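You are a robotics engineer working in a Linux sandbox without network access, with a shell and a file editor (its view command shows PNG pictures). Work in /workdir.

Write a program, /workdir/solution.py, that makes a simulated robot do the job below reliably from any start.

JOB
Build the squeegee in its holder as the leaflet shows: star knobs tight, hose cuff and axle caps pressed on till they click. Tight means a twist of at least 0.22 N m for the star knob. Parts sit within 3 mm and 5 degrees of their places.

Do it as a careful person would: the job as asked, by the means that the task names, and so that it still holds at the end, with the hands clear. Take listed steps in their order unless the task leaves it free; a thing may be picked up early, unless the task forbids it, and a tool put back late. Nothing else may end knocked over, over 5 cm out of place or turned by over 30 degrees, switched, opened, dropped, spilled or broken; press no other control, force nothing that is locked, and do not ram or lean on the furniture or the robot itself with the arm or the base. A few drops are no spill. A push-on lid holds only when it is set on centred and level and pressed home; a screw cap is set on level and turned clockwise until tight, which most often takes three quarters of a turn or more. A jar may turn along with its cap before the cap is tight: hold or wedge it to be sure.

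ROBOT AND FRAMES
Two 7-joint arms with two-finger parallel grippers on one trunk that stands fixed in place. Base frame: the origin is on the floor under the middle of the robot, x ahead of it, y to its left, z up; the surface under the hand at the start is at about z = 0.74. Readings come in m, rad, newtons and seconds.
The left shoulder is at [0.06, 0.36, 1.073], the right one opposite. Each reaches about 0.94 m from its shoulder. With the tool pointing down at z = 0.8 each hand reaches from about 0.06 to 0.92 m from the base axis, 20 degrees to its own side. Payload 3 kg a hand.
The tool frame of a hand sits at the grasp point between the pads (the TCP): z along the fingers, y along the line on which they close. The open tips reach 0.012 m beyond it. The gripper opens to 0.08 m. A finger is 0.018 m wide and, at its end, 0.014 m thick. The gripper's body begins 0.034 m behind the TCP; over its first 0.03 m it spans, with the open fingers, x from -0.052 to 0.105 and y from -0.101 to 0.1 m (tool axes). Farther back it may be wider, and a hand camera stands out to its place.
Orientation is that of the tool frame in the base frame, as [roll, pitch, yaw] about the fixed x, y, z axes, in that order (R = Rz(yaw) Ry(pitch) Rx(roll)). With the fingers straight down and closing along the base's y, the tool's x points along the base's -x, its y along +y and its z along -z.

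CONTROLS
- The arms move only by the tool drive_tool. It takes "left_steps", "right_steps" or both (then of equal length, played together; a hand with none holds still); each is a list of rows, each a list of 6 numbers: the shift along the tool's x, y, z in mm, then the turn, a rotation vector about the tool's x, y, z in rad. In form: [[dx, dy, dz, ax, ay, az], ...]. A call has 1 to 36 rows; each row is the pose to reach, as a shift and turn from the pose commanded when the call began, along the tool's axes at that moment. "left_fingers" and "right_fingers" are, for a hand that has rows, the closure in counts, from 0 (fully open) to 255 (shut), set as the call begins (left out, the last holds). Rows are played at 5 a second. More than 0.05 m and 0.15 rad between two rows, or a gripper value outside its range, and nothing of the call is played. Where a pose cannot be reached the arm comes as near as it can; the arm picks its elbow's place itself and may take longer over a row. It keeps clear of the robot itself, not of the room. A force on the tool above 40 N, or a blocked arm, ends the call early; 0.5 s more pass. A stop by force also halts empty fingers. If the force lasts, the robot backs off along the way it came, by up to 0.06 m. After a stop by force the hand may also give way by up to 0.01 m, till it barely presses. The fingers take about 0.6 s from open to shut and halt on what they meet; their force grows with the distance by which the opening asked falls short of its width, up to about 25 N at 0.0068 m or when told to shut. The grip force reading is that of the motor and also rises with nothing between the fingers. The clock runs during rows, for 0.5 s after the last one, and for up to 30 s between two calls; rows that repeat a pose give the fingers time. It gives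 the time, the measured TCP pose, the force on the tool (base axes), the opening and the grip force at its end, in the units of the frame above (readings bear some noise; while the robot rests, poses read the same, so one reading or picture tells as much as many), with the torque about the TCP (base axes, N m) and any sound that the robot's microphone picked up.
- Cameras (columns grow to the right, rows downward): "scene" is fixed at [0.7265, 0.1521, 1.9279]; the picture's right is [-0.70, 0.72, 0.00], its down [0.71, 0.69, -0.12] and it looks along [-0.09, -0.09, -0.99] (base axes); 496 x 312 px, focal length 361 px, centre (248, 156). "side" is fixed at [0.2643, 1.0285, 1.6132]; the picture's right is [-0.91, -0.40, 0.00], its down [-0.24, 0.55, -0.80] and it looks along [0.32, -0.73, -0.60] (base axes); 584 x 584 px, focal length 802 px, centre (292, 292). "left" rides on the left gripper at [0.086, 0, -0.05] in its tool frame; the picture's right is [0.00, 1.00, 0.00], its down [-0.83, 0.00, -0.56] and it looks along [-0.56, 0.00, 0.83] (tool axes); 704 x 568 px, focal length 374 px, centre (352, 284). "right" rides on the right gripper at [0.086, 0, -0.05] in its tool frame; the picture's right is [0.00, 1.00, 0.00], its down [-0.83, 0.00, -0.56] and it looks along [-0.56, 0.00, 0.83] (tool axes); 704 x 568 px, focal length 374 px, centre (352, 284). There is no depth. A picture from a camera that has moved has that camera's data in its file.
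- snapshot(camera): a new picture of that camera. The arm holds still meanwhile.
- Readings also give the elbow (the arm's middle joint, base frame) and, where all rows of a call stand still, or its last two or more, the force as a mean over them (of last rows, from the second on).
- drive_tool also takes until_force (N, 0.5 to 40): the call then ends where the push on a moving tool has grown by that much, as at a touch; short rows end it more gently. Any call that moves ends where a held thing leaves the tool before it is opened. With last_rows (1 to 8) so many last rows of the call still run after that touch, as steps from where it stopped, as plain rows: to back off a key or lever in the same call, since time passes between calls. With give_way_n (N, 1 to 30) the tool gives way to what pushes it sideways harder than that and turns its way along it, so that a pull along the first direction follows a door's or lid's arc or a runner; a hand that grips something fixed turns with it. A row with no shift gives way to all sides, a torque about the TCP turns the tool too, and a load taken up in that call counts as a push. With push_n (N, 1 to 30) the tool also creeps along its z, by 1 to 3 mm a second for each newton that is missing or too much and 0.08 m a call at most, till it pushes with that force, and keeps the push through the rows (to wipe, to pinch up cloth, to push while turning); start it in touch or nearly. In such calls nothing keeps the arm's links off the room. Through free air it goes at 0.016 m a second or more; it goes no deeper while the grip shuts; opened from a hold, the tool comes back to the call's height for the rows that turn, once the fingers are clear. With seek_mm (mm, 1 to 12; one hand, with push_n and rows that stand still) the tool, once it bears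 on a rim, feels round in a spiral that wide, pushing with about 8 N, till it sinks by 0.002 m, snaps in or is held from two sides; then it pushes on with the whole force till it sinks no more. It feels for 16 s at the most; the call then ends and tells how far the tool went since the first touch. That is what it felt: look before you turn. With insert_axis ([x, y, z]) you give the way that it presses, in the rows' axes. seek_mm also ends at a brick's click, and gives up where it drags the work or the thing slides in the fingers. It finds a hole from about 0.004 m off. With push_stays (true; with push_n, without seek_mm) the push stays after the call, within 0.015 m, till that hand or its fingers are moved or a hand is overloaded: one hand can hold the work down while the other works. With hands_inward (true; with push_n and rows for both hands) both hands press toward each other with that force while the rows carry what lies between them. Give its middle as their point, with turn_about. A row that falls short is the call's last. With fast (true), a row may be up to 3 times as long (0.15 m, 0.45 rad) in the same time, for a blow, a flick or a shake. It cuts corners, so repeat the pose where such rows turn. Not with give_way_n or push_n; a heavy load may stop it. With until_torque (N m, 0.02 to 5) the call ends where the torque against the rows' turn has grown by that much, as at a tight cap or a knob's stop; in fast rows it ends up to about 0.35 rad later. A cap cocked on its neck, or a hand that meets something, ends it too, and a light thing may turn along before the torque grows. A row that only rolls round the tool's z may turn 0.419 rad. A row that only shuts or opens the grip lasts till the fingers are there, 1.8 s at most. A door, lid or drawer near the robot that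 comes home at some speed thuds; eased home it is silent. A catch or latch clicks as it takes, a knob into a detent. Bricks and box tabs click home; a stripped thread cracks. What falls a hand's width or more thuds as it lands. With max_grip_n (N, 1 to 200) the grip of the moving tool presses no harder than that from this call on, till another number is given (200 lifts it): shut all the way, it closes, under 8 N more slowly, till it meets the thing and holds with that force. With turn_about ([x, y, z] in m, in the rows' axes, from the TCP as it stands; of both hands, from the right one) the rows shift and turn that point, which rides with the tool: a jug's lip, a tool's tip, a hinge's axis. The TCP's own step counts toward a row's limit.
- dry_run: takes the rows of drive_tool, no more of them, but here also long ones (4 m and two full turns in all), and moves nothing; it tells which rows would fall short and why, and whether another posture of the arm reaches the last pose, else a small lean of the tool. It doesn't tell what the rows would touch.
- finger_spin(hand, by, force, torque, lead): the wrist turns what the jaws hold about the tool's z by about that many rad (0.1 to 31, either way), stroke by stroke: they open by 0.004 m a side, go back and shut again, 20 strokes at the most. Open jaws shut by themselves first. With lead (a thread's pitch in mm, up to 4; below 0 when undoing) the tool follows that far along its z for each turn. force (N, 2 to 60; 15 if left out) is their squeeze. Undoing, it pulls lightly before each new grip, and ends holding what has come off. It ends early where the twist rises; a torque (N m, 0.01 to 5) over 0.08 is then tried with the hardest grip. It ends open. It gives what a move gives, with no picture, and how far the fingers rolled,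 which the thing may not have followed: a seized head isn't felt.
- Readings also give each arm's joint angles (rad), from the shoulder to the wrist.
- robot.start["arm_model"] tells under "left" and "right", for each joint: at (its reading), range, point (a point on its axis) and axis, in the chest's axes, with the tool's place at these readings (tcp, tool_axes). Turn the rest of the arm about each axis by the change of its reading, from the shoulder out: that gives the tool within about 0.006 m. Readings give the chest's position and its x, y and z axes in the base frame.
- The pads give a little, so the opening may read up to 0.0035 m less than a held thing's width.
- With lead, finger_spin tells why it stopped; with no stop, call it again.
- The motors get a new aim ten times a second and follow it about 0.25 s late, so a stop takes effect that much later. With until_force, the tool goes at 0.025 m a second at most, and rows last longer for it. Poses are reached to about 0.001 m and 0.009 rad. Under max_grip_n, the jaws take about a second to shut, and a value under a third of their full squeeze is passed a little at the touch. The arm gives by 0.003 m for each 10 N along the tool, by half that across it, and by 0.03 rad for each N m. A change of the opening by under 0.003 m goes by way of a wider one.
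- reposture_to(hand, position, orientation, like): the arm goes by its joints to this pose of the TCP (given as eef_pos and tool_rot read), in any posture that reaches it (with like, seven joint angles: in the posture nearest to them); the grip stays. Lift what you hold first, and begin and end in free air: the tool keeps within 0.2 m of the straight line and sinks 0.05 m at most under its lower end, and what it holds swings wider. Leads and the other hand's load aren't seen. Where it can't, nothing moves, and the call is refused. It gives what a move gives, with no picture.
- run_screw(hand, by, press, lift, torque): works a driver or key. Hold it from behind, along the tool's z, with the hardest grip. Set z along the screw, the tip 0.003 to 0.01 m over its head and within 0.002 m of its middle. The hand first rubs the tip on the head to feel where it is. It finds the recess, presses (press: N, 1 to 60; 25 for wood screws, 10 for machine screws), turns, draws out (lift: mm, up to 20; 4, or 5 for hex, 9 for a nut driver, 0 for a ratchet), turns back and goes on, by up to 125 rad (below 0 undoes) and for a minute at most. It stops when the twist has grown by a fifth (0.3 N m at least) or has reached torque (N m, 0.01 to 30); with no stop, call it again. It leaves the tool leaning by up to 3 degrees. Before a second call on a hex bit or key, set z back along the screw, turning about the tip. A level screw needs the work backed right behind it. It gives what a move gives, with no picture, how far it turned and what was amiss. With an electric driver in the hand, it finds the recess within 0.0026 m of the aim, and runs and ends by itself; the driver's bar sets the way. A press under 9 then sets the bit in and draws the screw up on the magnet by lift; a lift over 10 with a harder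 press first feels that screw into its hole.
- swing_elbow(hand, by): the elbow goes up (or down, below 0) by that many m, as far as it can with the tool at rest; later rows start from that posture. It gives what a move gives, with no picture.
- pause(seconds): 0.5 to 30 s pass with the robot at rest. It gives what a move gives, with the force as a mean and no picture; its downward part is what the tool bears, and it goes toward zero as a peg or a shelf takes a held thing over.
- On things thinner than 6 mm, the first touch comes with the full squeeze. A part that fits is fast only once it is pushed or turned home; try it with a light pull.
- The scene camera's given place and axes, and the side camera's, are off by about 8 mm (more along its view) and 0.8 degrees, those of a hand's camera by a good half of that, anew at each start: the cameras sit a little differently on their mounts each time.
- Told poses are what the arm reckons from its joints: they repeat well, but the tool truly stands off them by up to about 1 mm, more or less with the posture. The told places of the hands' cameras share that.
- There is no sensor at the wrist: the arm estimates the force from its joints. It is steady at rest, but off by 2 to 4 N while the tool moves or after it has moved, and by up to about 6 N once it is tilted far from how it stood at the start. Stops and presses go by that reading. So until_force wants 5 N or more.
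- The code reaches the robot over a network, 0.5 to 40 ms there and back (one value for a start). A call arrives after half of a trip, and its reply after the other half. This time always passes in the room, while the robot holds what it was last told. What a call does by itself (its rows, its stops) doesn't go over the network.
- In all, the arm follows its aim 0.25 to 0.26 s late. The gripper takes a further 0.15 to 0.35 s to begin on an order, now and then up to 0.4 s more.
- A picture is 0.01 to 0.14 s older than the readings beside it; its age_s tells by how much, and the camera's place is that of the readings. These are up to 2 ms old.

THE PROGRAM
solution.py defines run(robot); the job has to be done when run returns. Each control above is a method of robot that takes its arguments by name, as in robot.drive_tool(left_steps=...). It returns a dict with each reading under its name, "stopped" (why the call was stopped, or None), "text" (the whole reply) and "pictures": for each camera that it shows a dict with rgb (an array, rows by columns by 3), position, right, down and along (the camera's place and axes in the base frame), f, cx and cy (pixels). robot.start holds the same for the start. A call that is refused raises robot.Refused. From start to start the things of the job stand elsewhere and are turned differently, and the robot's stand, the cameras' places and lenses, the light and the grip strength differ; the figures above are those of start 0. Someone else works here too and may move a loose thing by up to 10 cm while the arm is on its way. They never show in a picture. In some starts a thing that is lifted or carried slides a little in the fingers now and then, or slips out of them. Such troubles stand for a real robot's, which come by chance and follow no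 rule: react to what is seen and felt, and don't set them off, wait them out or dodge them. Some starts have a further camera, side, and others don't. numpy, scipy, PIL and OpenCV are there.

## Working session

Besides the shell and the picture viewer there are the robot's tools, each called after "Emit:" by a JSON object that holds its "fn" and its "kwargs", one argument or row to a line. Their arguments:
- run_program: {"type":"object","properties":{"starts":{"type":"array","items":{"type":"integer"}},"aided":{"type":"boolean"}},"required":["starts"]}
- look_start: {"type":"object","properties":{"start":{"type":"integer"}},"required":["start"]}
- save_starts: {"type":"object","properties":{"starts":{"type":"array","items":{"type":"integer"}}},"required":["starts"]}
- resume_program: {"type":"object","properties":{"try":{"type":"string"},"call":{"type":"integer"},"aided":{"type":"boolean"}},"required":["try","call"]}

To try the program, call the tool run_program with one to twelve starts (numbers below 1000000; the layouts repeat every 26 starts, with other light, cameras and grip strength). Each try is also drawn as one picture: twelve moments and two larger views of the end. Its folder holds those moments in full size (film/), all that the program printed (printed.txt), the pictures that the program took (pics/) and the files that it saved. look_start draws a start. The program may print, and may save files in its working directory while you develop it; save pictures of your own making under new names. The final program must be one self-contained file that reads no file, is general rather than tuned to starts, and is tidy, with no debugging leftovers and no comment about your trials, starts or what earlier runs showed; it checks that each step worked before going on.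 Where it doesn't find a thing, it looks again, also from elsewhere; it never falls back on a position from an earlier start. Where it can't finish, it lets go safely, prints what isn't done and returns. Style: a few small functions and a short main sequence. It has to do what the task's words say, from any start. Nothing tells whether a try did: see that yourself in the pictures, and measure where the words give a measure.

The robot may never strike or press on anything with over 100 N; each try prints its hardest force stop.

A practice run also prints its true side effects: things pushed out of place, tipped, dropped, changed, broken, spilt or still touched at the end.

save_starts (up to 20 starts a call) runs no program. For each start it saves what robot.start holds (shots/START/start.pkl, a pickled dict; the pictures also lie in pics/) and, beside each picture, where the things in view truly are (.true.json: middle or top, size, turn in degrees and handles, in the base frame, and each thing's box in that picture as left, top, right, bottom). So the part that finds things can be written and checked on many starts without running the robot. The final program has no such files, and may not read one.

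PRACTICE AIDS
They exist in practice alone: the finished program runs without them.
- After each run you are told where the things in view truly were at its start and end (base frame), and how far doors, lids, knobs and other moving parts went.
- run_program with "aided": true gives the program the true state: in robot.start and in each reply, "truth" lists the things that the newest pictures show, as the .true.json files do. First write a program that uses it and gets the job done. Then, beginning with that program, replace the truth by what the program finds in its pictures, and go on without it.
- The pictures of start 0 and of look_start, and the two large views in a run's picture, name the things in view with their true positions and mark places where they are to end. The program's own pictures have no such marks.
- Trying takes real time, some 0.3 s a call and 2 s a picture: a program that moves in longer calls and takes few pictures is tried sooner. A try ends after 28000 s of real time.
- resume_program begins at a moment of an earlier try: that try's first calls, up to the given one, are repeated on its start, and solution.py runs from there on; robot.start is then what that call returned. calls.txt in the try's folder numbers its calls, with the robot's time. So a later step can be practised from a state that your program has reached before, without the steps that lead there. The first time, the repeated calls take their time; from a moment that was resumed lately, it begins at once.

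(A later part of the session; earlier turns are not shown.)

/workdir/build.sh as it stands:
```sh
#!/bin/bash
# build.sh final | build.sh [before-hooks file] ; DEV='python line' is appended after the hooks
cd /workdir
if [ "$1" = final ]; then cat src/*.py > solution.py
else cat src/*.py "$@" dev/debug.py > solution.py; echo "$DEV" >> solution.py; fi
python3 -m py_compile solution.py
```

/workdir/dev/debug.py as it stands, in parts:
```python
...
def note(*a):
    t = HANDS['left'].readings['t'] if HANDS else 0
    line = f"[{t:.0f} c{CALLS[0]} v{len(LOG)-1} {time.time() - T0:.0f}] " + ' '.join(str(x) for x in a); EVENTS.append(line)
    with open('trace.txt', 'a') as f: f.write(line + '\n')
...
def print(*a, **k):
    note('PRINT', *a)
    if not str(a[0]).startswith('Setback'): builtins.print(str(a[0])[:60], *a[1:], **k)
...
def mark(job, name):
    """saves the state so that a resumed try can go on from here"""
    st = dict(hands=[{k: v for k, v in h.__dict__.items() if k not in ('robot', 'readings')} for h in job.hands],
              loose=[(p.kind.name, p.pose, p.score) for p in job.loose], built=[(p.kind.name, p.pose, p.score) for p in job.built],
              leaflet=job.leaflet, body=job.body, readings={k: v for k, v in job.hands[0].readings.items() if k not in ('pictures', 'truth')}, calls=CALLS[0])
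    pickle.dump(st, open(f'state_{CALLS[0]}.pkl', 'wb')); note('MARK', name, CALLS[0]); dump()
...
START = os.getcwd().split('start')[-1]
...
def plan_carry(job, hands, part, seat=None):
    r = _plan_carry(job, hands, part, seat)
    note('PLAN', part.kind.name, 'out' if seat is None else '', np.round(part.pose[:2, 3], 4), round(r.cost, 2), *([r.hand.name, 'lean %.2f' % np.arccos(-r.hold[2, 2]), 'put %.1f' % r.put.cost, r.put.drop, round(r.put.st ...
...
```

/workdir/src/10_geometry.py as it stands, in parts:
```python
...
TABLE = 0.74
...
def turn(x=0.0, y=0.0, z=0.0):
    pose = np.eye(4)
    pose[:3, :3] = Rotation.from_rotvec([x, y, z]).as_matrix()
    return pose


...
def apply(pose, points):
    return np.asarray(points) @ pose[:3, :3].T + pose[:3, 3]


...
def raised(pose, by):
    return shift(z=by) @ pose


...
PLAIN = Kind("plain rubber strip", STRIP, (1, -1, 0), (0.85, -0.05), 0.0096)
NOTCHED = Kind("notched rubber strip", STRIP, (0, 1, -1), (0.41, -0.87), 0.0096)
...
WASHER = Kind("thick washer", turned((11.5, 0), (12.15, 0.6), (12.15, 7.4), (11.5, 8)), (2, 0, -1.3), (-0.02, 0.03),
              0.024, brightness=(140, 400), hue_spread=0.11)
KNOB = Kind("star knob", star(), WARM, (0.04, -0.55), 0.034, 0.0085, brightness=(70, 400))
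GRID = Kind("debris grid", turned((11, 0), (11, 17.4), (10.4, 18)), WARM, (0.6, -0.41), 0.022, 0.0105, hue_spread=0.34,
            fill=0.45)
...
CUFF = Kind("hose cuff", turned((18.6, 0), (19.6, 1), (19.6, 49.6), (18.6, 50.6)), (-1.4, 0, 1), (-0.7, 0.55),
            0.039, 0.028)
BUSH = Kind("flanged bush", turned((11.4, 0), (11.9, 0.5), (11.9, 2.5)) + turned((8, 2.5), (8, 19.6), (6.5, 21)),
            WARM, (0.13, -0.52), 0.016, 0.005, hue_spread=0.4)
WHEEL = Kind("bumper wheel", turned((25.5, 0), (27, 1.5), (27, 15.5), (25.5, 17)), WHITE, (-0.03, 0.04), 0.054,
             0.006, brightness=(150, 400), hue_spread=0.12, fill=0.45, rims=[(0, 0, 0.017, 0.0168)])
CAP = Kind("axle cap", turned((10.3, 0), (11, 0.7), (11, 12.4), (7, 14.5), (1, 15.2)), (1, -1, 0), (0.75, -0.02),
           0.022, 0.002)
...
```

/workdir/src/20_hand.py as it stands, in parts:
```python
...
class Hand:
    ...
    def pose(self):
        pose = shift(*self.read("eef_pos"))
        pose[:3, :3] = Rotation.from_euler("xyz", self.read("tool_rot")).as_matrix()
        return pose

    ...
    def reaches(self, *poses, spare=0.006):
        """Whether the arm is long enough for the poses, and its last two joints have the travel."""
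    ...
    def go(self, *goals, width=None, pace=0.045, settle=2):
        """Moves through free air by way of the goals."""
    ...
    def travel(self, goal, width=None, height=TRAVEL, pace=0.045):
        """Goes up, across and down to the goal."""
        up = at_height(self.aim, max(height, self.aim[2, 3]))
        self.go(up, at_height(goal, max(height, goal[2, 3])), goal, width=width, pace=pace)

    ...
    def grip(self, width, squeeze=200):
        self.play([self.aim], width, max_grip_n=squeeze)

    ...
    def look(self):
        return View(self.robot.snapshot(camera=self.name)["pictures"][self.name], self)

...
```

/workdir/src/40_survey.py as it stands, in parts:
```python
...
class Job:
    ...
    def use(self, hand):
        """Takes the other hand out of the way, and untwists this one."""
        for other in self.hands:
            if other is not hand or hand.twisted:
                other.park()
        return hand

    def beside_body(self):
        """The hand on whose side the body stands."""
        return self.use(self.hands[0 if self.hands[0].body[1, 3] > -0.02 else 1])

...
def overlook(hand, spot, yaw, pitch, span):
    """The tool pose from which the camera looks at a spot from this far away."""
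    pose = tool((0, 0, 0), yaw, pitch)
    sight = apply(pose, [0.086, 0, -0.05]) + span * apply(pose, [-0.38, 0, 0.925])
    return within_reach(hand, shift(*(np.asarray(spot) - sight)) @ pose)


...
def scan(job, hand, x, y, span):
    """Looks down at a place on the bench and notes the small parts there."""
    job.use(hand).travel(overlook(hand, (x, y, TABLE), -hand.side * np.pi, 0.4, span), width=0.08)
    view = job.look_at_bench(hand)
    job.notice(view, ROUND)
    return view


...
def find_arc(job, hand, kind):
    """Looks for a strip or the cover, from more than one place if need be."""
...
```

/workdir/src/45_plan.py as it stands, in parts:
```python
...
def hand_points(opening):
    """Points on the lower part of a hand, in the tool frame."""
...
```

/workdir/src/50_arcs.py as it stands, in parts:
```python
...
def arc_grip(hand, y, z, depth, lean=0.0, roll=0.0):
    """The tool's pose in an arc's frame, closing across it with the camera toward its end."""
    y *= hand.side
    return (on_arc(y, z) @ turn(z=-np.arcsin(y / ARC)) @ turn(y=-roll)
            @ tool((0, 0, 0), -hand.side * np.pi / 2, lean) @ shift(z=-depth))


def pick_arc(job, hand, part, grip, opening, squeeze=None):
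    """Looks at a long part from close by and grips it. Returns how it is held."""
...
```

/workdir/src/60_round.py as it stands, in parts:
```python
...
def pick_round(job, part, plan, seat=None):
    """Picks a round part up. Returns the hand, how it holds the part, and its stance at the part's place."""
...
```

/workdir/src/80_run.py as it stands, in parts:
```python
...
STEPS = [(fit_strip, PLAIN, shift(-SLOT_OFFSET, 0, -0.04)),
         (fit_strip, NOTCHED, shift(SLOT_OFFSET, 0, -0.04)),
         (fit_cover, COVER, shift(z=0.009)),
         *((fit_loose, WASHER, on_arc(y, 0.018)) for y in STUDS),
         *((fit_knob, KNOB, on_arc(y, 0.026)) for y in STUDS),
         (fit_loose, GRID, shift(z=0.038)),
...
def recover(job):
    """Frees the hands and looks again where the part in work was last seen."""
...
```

```bash
cd /workdir && cat src/60_round.py src/70_body.py src/80_run.py dev/debug.py
```

```text
# ---------------------------------------------------------------- the round parts

def approach(job, plan, part, back, height):
    """Brings the hand at least this high over its stance at a part, and clear of all that is near."""
    hand, stance = plan.hand, plan.pick
    pose = backed(stance.pose, stance.slide + back)
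    rise = obstacles(job, hand, part).rise(apply(pose, hand_points(stance.opening)), 6)
    pose = raised(pose, max(rise + 0.006, height))
    if abs(at_height(hand.aim, pose[2, 3]) - pose).max() > 0.012:
        hand.travel(pose, width=stance.opening)
    hand.trim(pose, width=stance.opening)


def look_closely(job, plan, part):
    """Measures a loose part and its neighbours, from further back where the body hides it."""
    part.score = 0
    for back in (0, 0.04, 0.08):
        approach(job, plan, part, back, 0.045)
        job.notice(job.look_at_bench(plan.hand), ROUND)
        for other in job.loose:
            if other is not part and other.kind is part.kind and distance(other.pose, part.pose) < part.kind.radius:
                return other
    job.loose = [other for other in job.loose if other is not part]
    raise Setback(f"a {part.kind.name} is not where it was")


def grasp(hand, kind, stance):
    """Brings the fingers round a part, grips it and takes it out from under the body's edge."""
    entry = backed(stance.pose, stance.slide)
    try:
        for goal in (entry, stance.pose) if stance.slide else (entry,):
            if hand.feel(goal) and distance(hand.pose, goal) > 0.003:
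                raise Setback(f"the fingers struck something by the {kind.name}")
        hand.take(kind)
        hand.source = entry
        return hand.pose
    except Setback:
        hand.grip(stance.opening)
        raise
    finally:
        if stance.slide:
            hand.feel(raised(hand.aim, 0.001), raised(at_height(entry, hand.aim[2, 3]), 0.001), force=15)


def pick_round(job, part, plan, seat=None):
    """Picks a round part up. Returns the hand, how it holds the part, and its stance at the part's place."""
    kind, job.missed = part.kind, part.pose[:2, 3]
    if plan.cost == np.inf:
        raise Setback(f"the hands can't get at a {kind.name}")
    hand = job.use(plan.hand)
    part = look_closely(job, plan, part)
    plan = plan_carry(job, [hand], part, seat)
    if plan.cost == np.inf:
        raise Setback(f"the fingers don't fit round a {kind.name}")
    approach(job, plan, part, 0, kind.height - kind.grip_height + 0.004)
    job.tried.append(plan.pick.pose)
    held = inv(grasp(hand, kind, plan.pick)) @ part.pose
    held[1, 3] = inv(plan.hold)[1, 3]
    job.loose.remove(part)
    return hand, held, plan.put


def set_out(job, part, plan=None):
    """Moves a part to a free place on the bench. Returns it as it then lies."""
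    hand, held, stance = pick_round(job, part, plan or plan_carry(job, job.hands, part))
    carry(job, hand, part.kind, held, raised(stance.pose, 0.008))
    hand.feel(raised(stance.pose, 0.0005), pace=0.002)
    job.loose.append(Part(part.kind, at_height(hand.pose @ held, TABLE)))
    hand.let_go()
    return job.loose[-1]


def make_room(job, part):
    """Sets a part out or, where the hands can't get at it, its nearest neighbour."""
    plan = plan_carry(job, job.hands, part)
    neighbours = [other for other in job.loose if other is not part and distance(other.pose, part.pose) < 0.09]
    if plan.cost == np.inf and neighbours:
        part, plan = min(neighbours, key=lambda other: distance(other.pose, part.pose)), None
    set_out(job, part, plan)


def choose(job, kind, seat):
    """The leftmost part of a kind, with a plan to bring it. One that is awkward to bring is first set out."""
    for _ in range(3):
        part = max(find_round(job, [kind]), key=lambda part: part.pose[1, 3])
        plan = plan_carry(job, job.hands, part, seat)
        if plan.cost < AWKWARD or plan.cost < plan_carry(job, job.hands, part).cost + 0.5:
            break
        make_room(job, part)
    return part, plan


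def post_place(job, hand, view, kind, seat):
    """Where a seat is, corrected by the part that is already on its post."""
    for part in job.built:
        if part.kind is GUIDES.get(kind) and abs(part.pose[1, 3] - seat[1, 3]) < 0.01:
            seen = on_body(view, hand, part.kind, part.pose, (0.002, 0.002, 0.0005, 0, 0, 0))
            if seen.score > 0.4:
                return at_height(seen.pose, (hand.body @ seat)[2, 3])
    return hand.body @ seat


def bring(job, kind, seat):
    """Fetches a part and holds it just over its post. Returns the hand, the grip and the stance."""
    hand, held, stance = pick_round(job, *choose(job, kind, seat), seat)
    rise = obstacles(job, hand).rise((hand.body @ seat)[None, :3, 3], 2)
    over = raised(stance.pose, max(rise + 0.012, OVER_NECK - seat[2, 3]) - stance.drop)
    carry(job, hand, kind, held, backed(over, kind.radius * (kind in GUIDES)))
    view = hand.look()
    held = in_fingers(hand, view, kind, held, (0.002, 0.0006, 0.002, 0.005, 0.02, 0.02))
    place = raised(post_place(job, hand, view, kind, seat), stance.drop)
    stance.pose = shift(*(place[:3, 3] - (stance.pose @ held)[:3, 3])) @ stance.pose
    hand.trim(raised(stance.pose, rise + 0.003 - stance.drop))
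    return hand, held, stance


def fit_loose(job, kind, seat):
    """Sets on a part that only has to rest on its seat."""
    hand, _, stance = bring(job, kind, seat)
    lower(hand, kind, stance.pose, 0.0025)
    leave_seated(hand, kind, seat, 0.006)


def fit_seal(job, kind, seat):
    """The seal is held by its wall, so it is let go over the neck, and pressed home if it hangs."""
    hand, held, stance = bring(job, kind, seat)
    hand.feel(stance.pose, pace=0.002)
    hand.let_go()
    astride = raised(stance.pose @ shift(y=held[1, 3]), 0.005 - stance.drop)
    for _ in range(2):
        if is_seated(hand, kind, seat):
            return
        hand.go(raised(astride, 0.045), width=0.035)
        with suppress(Setback):
            lower(hand, kind, astride, 0.004)
        hand.go(at_height(hand.aim, astride[2, 3] + 0.06), width=0.05)
    if not is_seated(hand, kind, seat):
        raise Setback("the seal did not go home")


def fit_snap(job, kind, seat):
    """Sets a part on and presses, harder each time, till it clicks."""
    hand, _, stance = bring(job, kind, seat)
    lower(hand, kind, stance.pose, 0.007)
    for force in (12, 20, 28):
        hand.feel(raised(hand.aim, -0.03), force=force, pace=0.0015)
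        if hand.clicked:
            return hand.let_go()
    raise Setback(f"the {kind.name} did not click")


def screw_down(hand, axis, stroke):
    """Turns the held knob stroke by stroke till a fresh grip can't turn it. Returns whether so."""
    start, floor = raised(hand.aim, -0.001), hand.aim[2, 3] - 0.0075

    def swung(angles):
        return [axis @ turn(z=-angle) @ inv(axis) @ at_height(start, max(floor, start[2, 3] - angle * LEAD))
                for angle in angles]

    for _ in range(round(60 / stroke)):
        tight = hand.play(swung([0, 0, *np.arange(0, stroke + 0.01, LOBE / 10)]), 0, until_torque=TIGHT)
        angle = -untwist(hand.aim @ inv(start))[5]
        if tight and angle < 0.2 and start[2, 3] < floor + 0.002:
            return True
        start = at_height(start, max(floor, start[2, 3] - angle * LEAD))
        if stroke < LOBE and not tight:
            start = start @ shift(y=2 * (inv(start) @ axis)[1, 3])
        hand.play([hand.aim] * 2 + swung(np.linspace(angle, 0, 4)[1:]), 0.045, fast=True)
    return False


def fit_knob(job, kind, seat):
    hand, held, stance = bring(job, kind, seat)
    hand.feel(raised(stance.pose, 0.003), pace=0.002)
    if not screw_down(hand, shift(*(hand.pose @ held)[:3, 3]), stance.stroke):
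        hand.grip(0)
        raise Setback("a star knob did not tighten")
    leave_seated(hand, kind, seat, 0.01)


# ---------------------------------------------------------------- parts that the body hems in

def alone(job, body, steps=()):
    """The job as it would be with the body in this pose, these steps done and nothing else on the bench."""
    then = copy(job)
    then.body, then.loose, then.built = body, [], [Part(kind, seat) for _, kind, seat in steps]
    return then


def is_hemmed_in(job, part):
    """Whether there will be no firm hold on a part once the steps before its own are done."""
    last = max(index for index, (_, kind, _) in enumerate(STEPS) if kind is part.kind)
    planners = [Planner(alone(job, np.eye(4), STEPS[:last]), hand, part, STEPS[last][2]) for hand in job.hands]
    return all(planner.pick(hold, AWKWARD - cost).pose is None
               for planner in planners for hold, cost in firm_holds(part.kind))


def hemmed_in(job, side):
    """The parts that the body hems in on its left or its right half."""
    return [part for part in job.loose if part.kind in ROUND
            and side * (part.pose - job.hands[0].body)[1, 3] > 0 and is_hemmed_in(job, part)]


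def is_home(body):
    return np.linalg.norm(body[:3, 3]) < 0.004 and np.linalg.norm(untwist(body)[3:]) < 0.03


def sight_body(job, hand):
    """Looks where the body now is."""
    hand.travel(overlook(hand, (hand.body @ job.body)[:3, 3], -hand.side * np.pi, 0.4, 0.26), width=0.08)
    view = hand.look()
    pose, support = max((find_body(view, TABLE + z) for z in (PLATE, PLATE_THICKNESS + COVER.height)),
                        key=lambda result: result[1])
    if support < 0.4:
        raise Setback("the body was not seen clearly")
    job.body = inv(hand.body) @ pose


def neck_grip(job, hand, goal):
    """A grip on the neck that closes across the body as far as reach allows, so that the body can't nod."""
    start, relief = hand.body @ job.body, obstacles(job, hand)
    ways = product(np.arange(0, 2 * np.pi, np.pi / 18), np.arange(-0.4, 0.61, 0.1))
    for yaw, lean in sorted(ways, key=lambda way: abs(np.cos(way[0])) + 0.5 * abs(way[1])):
        grip = turn(z=yaw) @ hold_at(lean, (0, 0, 0.003), 0.02)
        poses = [raised(place @ grip, by) for place in (start, goal) for by in (0, 0.06)]
        if hand.reaches(*poses) and relief.crowding(apply(start @ grip, hand_points(0.044))) < 1:
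            return grip
    raise Setback("the hands can't get at the body")


def move_body(job, hand, goal):
    """Carries the bare body off its pins or onto them."""
    start, grip = hand.body @ job.body, neck_grip(job, hand, goal)
    hand.travel(raised(start @ grip, 0.04), width=0.044)
    start, _ = fit(hand.look(), BODY, start, (0.002, 0.002, 0.002, 0.005, 0.005, 0.01))
    hand.trim(raised(start @ grip, 0.03))
    if hand.feel(start @ grip):
        raise Setback("the fingers struck the body")
    hand.take(BODY)
    held = inv(hand.pose) @ start
    hand.go(at_height(start, OVER_PINS) @ grip, at_height(goal, OVER_PINS) @ grip, pace=0.01)
    held = in_fingers(hand, hand.look(), BODY, held, (0.001, 0.001, 0.001, 0.02, 0.05, 0.02), most=0.2)
    hand.trim(at_height(goal, OVER_PINS - 0.003) @ inv(held))
    lower(hand, BODY, goal @ inv(held), 0.005)
    hand.let_go()
    job.body = inv(hand.body) @ goal
    sight_body(job, hand)


def lay_body_aside(job, side):
    """Lays the body on the cover, a little to one side, once the small parts there are out of its way."""
    cover = next((part for part in job.loose if part.kind is COVER), None) or find_arc(job, job.beside_body(), COVER)
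    goal = raised(slid(cover.pose, cover.pose[1, 3] - job.hands[0].body[1, 3] - side * 0.04), COVER.height + PLATE_THICKNESS)
    footprint = Relief([apply(goal, piece) for piece in BODY.pieces])
    while part := next((part for part in job.loose if part.kind in ROUND
                        and footprint.rise(apply(part.pose, np.vstack(part.kind.pieces)), 6) > 0.01), None):
        make_room(job, part)
    move_body(job, job.beside_body(), goal)


def clear_body(job):
    """Sets out the parts that lie under or behind the body, while it is bare and can be lifted off."""
    for side in (1, -1):
        if any(plan_carry(alone(job, job.body), job.hands, part).cost > AWKWARD for part in hemmed_in(job, side)):
            lay_body_aside(job, -side)
        while parts := hemmed_in(job, side):
            make_room(job, parts[0])


def seat_body(job):
    """Sees that the body is in its holder, and puts it back if it has been lifted off."""
    hand = job.beside_body()
    sight_body(job, hand)
    if not is_home(job.body):
        move_body(job, hand, hand.body)
    if not is_home(job.body):
        raise Setback("the body did not go home")
    job.body = np.eye(4)


# ---------------------------------------------------------------- the job

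STEPS = [(fit_strip, PLAIN, shift(-SLOT_OFFSET, 0, -0.04)),
         (fit_strip, NOTCHED, shift(SLOT_OFFSET, 0, -0.04)),
         (fit_cover, COVER, shift(z=0.009)),
         *((fit_loose, WASHER, on_arc(y, 0.018)) for y in STUDS),
         *((fit_knob, KNOB, on_arc(y, 0.026)) for y in STUDS),
         (fit_loose, GRID, shift(z=0.038)),
         (fit_seal, SEAL, shift(z=0.018)),
         (fit_snap, CUFF, shift(z=0.0267)),
         *((fit_loose, BUSH, on_arc(y, 0.0)) for y in AXLES),
         *((fit_loose, WHEEL, on_arc(y, 0.0025)) for y in AXLES),
         *((fit_snap, CAP, on_arc(y, 0.021)) for y in AXLES)]


def put_back(hand):
    """Sets what the hand still holds down where it came from, and lifts the hand clear."""
    if hand.source is not None and hand.width > 0.003:
        hand.feel(raised(hand.aim, 0.01), force=30)
        if not hand.feel(at_height(hand.aim, max(hand.aim[2, 3], TRAVEL - 0.03)), force=15):
            with suppress(Setback):
                hand.travel(raised(hand.source, 0.02), height=TRAVEL - 0.03, pace=0.03)
            hand.feel(at_height(hand.aim, hand.source[2, 3] + 0.0005), pace=0.003)
    hand.let_go()


def recover(job):
    """Frees the hands and looks again where the part in work was last seen."""
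    for hand in job.hands:
        if hand.source is not None and hand.width < 0.003:
            job.missed = hand.pose[:2, 3]
        if hand.source is not None or hand.aim[2, 3] < TRAVEL:
            with suppress(Setback):
                put_back(hand)
    if job.missed is not None:
        scan(job, job.hands[int(job.missed[1] < 0)], *job.missed, 0.28)


def attempt(job, step, *details, tries=8):
    """Does one step, beginning it afresh after a setback. Returns whether it worked."""
    job.tried = []
    for _ in range(tries):
        job.missed = None
        try:
            step(job, *details)
            return True
        except Setback as setback:
            print(f"Setback: {setback}.")
        with suppress(Setback):
            recover(job)
    return False


def build(job):
    for step, kind, seat in STEPS[len(job.built):]:
        if not attempt(job, step, kind, seat):
            return
        job.built.append(Part(kind, seat))


def run(robot):
    job = Job(robot)
    if attempt(job, survey):
        attempt(job, clear_body)
        if attempt(job, seat_body):
            build(job)
    for hand in job.hands:
        with suppress(Setback):
            hand.park()
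    left = [kind.name for _, kind, _ in STEPS[len(job.built):]]
    print("Not done: " + ", ".join(left) if left else "The squeegee is built.")


# ======== dev hooks
import pickle, time, traceback, os, builtins
np.set_printoptions(precision=4, suppress=True, linewidth=200)
LOG = []; EVENTS = []; VERBOSE = [False]; HANDS = {}
def note(*a):
    t = HANDS['left'].readings['t'] if HANDS else 0
    line = f"[{t:.0f} c{CALLS[0]} v{len(LOG)-1} {time.time() - T0:.0f}] " + ' '.join(str(x) for x in a); EVENTS.append(line)
    with open('trace.txt', 'a') as f: f.write(line + '\n')
CALLS = [0]; T0 = time.time()
def mm(p): return np.round(untwist(p) * 1000, 1).tolist()
_init = Hand.__init__
def _i(self, robot, name, readings):
    _init(self, robot, name, readings); HANDS[name] = self
Hand.__init__ = _i
def _look(self):
    CALLS[0] += 1
    pic = self.robot.snapshot(camera=self.name)["pictures"][self.name]
    v = View(pic, self); v.index = len(LOG)
    import inspect
    LOG.append(dict({k: x for k, x in pic.items() if k != 'rgb'}, jpg=cv2.imencode('.png', pic['rgb'])[1] if SAVE_PICS else None, cam=self.name, tcp=self.pose, width=self.width, gain=self.gain, mount=self.mount, body=self.body, fits=[], tag=inspect.stack()[1].function, t=self.readings['t']))
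    return v
SAVE_PICS = False
Hand.look = _look
_fit = fit
def fit(view, kind, pose, *a, **k):
    r = _fit(view, kind, pose, *a, **k)
    if hasattr(view, 'index'):
        LOG[view.index]['fits'].append(('body' if kind is BODY else kind.name, pose, r[0], r[1]))
        if kind is BODY and k.get('reaches') != (6, 4, 3, 2): note('  fit body', 'sup %.2f' % r[1], 'at', np.round(r[0][:3, 3], 4).tolist(), 'moved', mm(inv(pose) @ r[0]))
    return r
_play = Hand.play
def _p(self, poses, width=None, **o):
    CALLS[0] += 1
    import inspect
    try: e = _play(self, poses, width, **dict(o))
    except Setback as x: note('REFUSED', x); raise
    r = self.readings
    extra = ' | '.join(l for l in r['text'].split('\n') if not l.startswith(('t:', 'left_', 'right_', 'chest', 'left j', 'right j')))
    who = '>'.join(f.function for f in inspect.stack()[1:3][::-1])
    o = {k: v for k, v in o.items() if k != 'insert_axis'}
    note(self.name[0], who, len(poses), 'w>%.4f' % width if width is not None else '', o or '', 'p', self.read('eef_pos').tolist(), 'miss', np.round(np.r_[self.pose[:3, 3] - poses[-1][:3, 3], untwist(self.pose @ inv(poses[-1]))[3:]] * 1000, 1).tolist(), 'F', self.read('ft_force').tolist(), 'T', self.read('ft_torque').tolist(), 'w', self.width, float(self.read('grip_force')), extra)
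    return e
Hand.play = _p
_park = Hand.park
def _pk(self):
    orig = self.robot.reposture_to
    class R:
        def __getattr__(s, n): return getattr(robot, n)
        def reposture_to(s, **k): CALLS[0] += 1; note('REPOSTURE', self.name, self.read('joint angles')); return orig(**k)
    robot = self.robot; self.robot = R()
    try: _park(self)
    finally: self.robot = robot
Hand.park = _pk
_measure = measure
def measure(view, kind, *a, **k):
    n = len(LOG[view.index]['fits']) if hasattr(view, 'index') else 0
    p = _measure(view, kind, *a, **k)
    if hasattr(view, 'index'):
        LOG[view.index]['fits'][n:] = [(kind.name, a[0], p.pose, p.score)]
    return p
def dump():
    pickle.dump(LOG, open('log.pkl', 'wb'))
_run = run
def print(*a, **k):
    note('PRINT', *a)
    if not str(a[0]).startswith('Setback'): builtins.print(str(a[0])[:60], *a[1:], **k)
def run(robot):
    t0 = time.time()
    try: _run(robot)
    except Exception: 
        note(traceback.format_exc()); builtins.print(traceback.format_exc()[-400:])
    dump(); print('real s', round(time.time() - t0), 'cpu', round(time.process_time()))
ALL_KINDS = {k.name: k for k in (PLAIN, NOTCHED, COVER) + ROUND}
def mark(job, name):
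    """saves the state so that a resumed try can go on from here"""
    st = dict(hands=[{k: v for k, v in h.__dict__.items() if k not in ('robot', 'readings')} for h in job.hands],
              loose=[(p.kind.name, p.pose, p.score) for p in job.loose], built=[(p.kind.name, p.pose, p.score) for p in job.built],
              leaflet=job.leaflet, body=job.body, readings={k: v for k, v in job.hands[0].readings.items() if k not in ('pictures', 'truth')}, calls=CALLS[0])
    pickle.dump(st, open(f'state_{CALLS[0]}.pkl', 'wb')); note('MARK', name, CALLS[0]); dump()
def restore(robot, path):
    import base64; st = pickle.loads(base64.b64decode(path)); job = Job.__new__(Job); job.hands = []
    for d in st['hands']:
        h = Hand.__new__(Hand); h.__dict__.update(d); h.robot = robot; h.readings = st['readings']; h.readings.update({k: v for k, v in robot.start.items() if k in h.readings}); h.aim = h.pose if distance(h.aim, h.pose) > 0.0015 else h.aim; job.hands.append(h); HANDS[h.name] = h
    job.missed = None; job.tried = []; job.body = st.get('body', np.eye(4)); job.leaflet = st.get('leaflet', [])
    for h in job.hands: h.__dict__.setdefault('source', None); h.__dict__.setdefault('clicked', False)
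    job.loose, job.built = ([Part(ALL_KINDS[n], p, s) for n, p, s in st[k]] for k in ('loose', 'built')); CALLS[0] = st['calls']
    return job
def truth_near(hand, place, r=0.03):
    CALLS[0] += 1
    t = hand.robot.snapshot(camera=hand.name).get('truth') or []
    if isinstance(t, dict): t = t.get('things', t)
    try: return [(x['name'], x['centre'], x.get('yaw'), x.get('tilt'), x.get('foot_top_z')) for x in t if 'centre' in x and np.hypot(x['centre'][0] - place[0, 3], x['centre'][1] - place[1, 3]) < r]
    except Exception: return str(t)[:400]
START = os.getcwd().split('start')[-1]
_attempt = attempt
SKIP = []; TRUST = []; GO_ON = False
def attempt(job, step, *a, **k):
    name = a[0].name if a else step.__name__
    if a and a[0] in SKIP: return True
    note('STEP', len(job.built), name)
    if step is not survey: mark(job, f'before {len(job.built)} {name}')
    r = _attempt(job, step, *a, **(dict(tries=4) if GO_ON else k))
    if a and not r and GO_ON: note('GAVE UP', name); r = True
    if step is survey: pickle.dump(([h.body for h in job.hands], [(p.kind.name, p.pose, p.score) for p in job.loose], job.leaflet), open('layout.pkl', 'wb'))
    if step is survey: note('LOOSE', len(job.loose), [(p.kind.name.split()[-1], *np.round(p.pose[:2, 3] * 1000).astype(int).tolist(), round(float(p.score), 2)) for p in job.loose])
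    return r
_in_fingers = in_fingers
def in_fingers(hand, view, kind, held, *a, **k):
    try: return _in_fingers(hand, view, kind, held, *a, **k)
    finally:
        for _, _, p, sc in [f for f in LOG[view.index]['fits'] if f[0] in (kind.name, 'body')][-1:]: note('HELD', kind.name, round(float(sc), 2), mm(inv(hand.pose) @ p @ inv(held)))
_on_body = on_body
def on_body(view, hand, kind, seat, spread):
    p = _on_body(view, hand, kind, seat, spread); note('ONBODY', LOG[view.index]['tag'], kind.name, round(float(p.score), 2), mm(inv(hand.body @ seat) @ p.pose)); return p
_is_seated = is_seated
def is_seated(hand, kind, seat):
    r = _is_seated(hand, kind, seat)
    if not r: note('NOT SEATED', kind.name)
    return r or kind in TRUST
_plan_carry = plan_carry
def plan_carry(job, hands, part, seat=None):
    r = _plan_carry(job, hands, part, seat)
    note('PLAN', part.kind.name, 'out' if seat is None else '', np.round(part.pose[:2, 3], 4), round(r.cost, 2), *([r.hand.name, 'lean %.2f' % np.arccos(-r.hold[2, 2]), 'put %.1f' % r.put.cost, r.put.drop, round(r.put.stroke, 2)] if r.hand else [])); return r
_sight = sight_body
def sight_body(job, hand):
    _sight(job, hand); note('SIGHT', mm(job.body))
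_grasp = grasp
def grasp(hand, kind, stance):
    note('GRASP', kind.name, 'cost %.2f' % stance.cost, 'play %.0f' % ((stance.opening - kind.grip_width) * 1000), 'slide', stance.slide); return _grasp(hand, kind, stance)
```

```bash
cd /workdir && cat > dev/x1.py <<'EOF'
GO_ON = True
def drop_test(job, tilt):
    rng = np.random.default_rng(int(START))
    todo = [p.pose[:2, 3] for k in (CUFF, KNOB, GRID, BUSH, CAP) for p in job.loose if p.kind is k]
    todo += [next(p for p in job.loose if p.kind is k).pose[:2, 3] for k in (WHEEL, WASHER)]
    for xy in todo:
        try:
            part = min(job.loose, key=lambda p: np.linalg.norm(p.pose[:2, 3] - xy))
            if np.linalg.norm(part.pose[:2, 3] - xy) > .01: continue
            hand, held, stance = pick_round(job, part, plan_carry(job, job.hands, part))
            up = raised(hand.aim, 0.05 if not tilt else 0.035)
            if tilt:
                up = next(p for p in [up @ turn(y=-a) for a in (0.8, 0.7, 0.6, 0.5, 0.4, 0.3)] + [up @ turn(y=0.6), up] if hand.reaches(p) and apply(p, hand_points(0.04))[:, 2].min() > TABLE + .012)
            hand.go(raised(hand.aim, 0.05), up)
            hand.grip(hand.width + 0.012); hand.source = None
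            hand.go(raised(hand.aim, 0.03), settle=6, width=0.08)
            hand.look(); note('DROPPED', part.kind.name, xy)
            job.use(hand).travel(overlook(hand, (*xy, TABLE), -hand.side * np.pi, 0.4, 0.2)); hand.look()
        except Setback as s:
            print('Setback', s)
            with suppress(Setback): recover(job)
    mark(job, 'rounds dropped')
    for kind in (PLAIN, NOTCHED):
        try:
            hand = job.beside_body()
            strip = find_arc(job, hand, kind)
            pick_arc(job, hand, strip, arc_grip(hand, 0.098, 0.0445, 0.008), 0.022)
            hand.go(raised(hand.aim, 0.06) @ (turn(x=0.5 * rng.choice([-1, 1])) if tilt else np.eye(4)))
            hand.grip(0.03); hand.source = None
            hand.go(raised(hand.aim, 0.03), settle=6, width=0.08); hand.look(); note('DROPPED', kind.name)
        except Setback as s:
            print('Setback', s)
    for hand in job.hands:
        for x, y, span in ((0.02, 0.13, 0.36), (0, 0.45, 0.36), (-0.13, 0.33, 0.33), (-0.125, 0, 0.34)):
            scan(job, hand, *apply(hand.body, (x, hand.side * y, 0))[:2], span)
    mark(job, 'all dropped')
_build = build
def build(job):
    s = int(START)
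    if s in (5, 10, 15, 21): return drop_test(job, s != 21)
    STEPS[3 if s in (3, 8, 14, 25) else 11:] = []
    _build(job)
EOF
DEV="$(cat dev/x1.py)" ./build.sh
```

```text
(no output)
```

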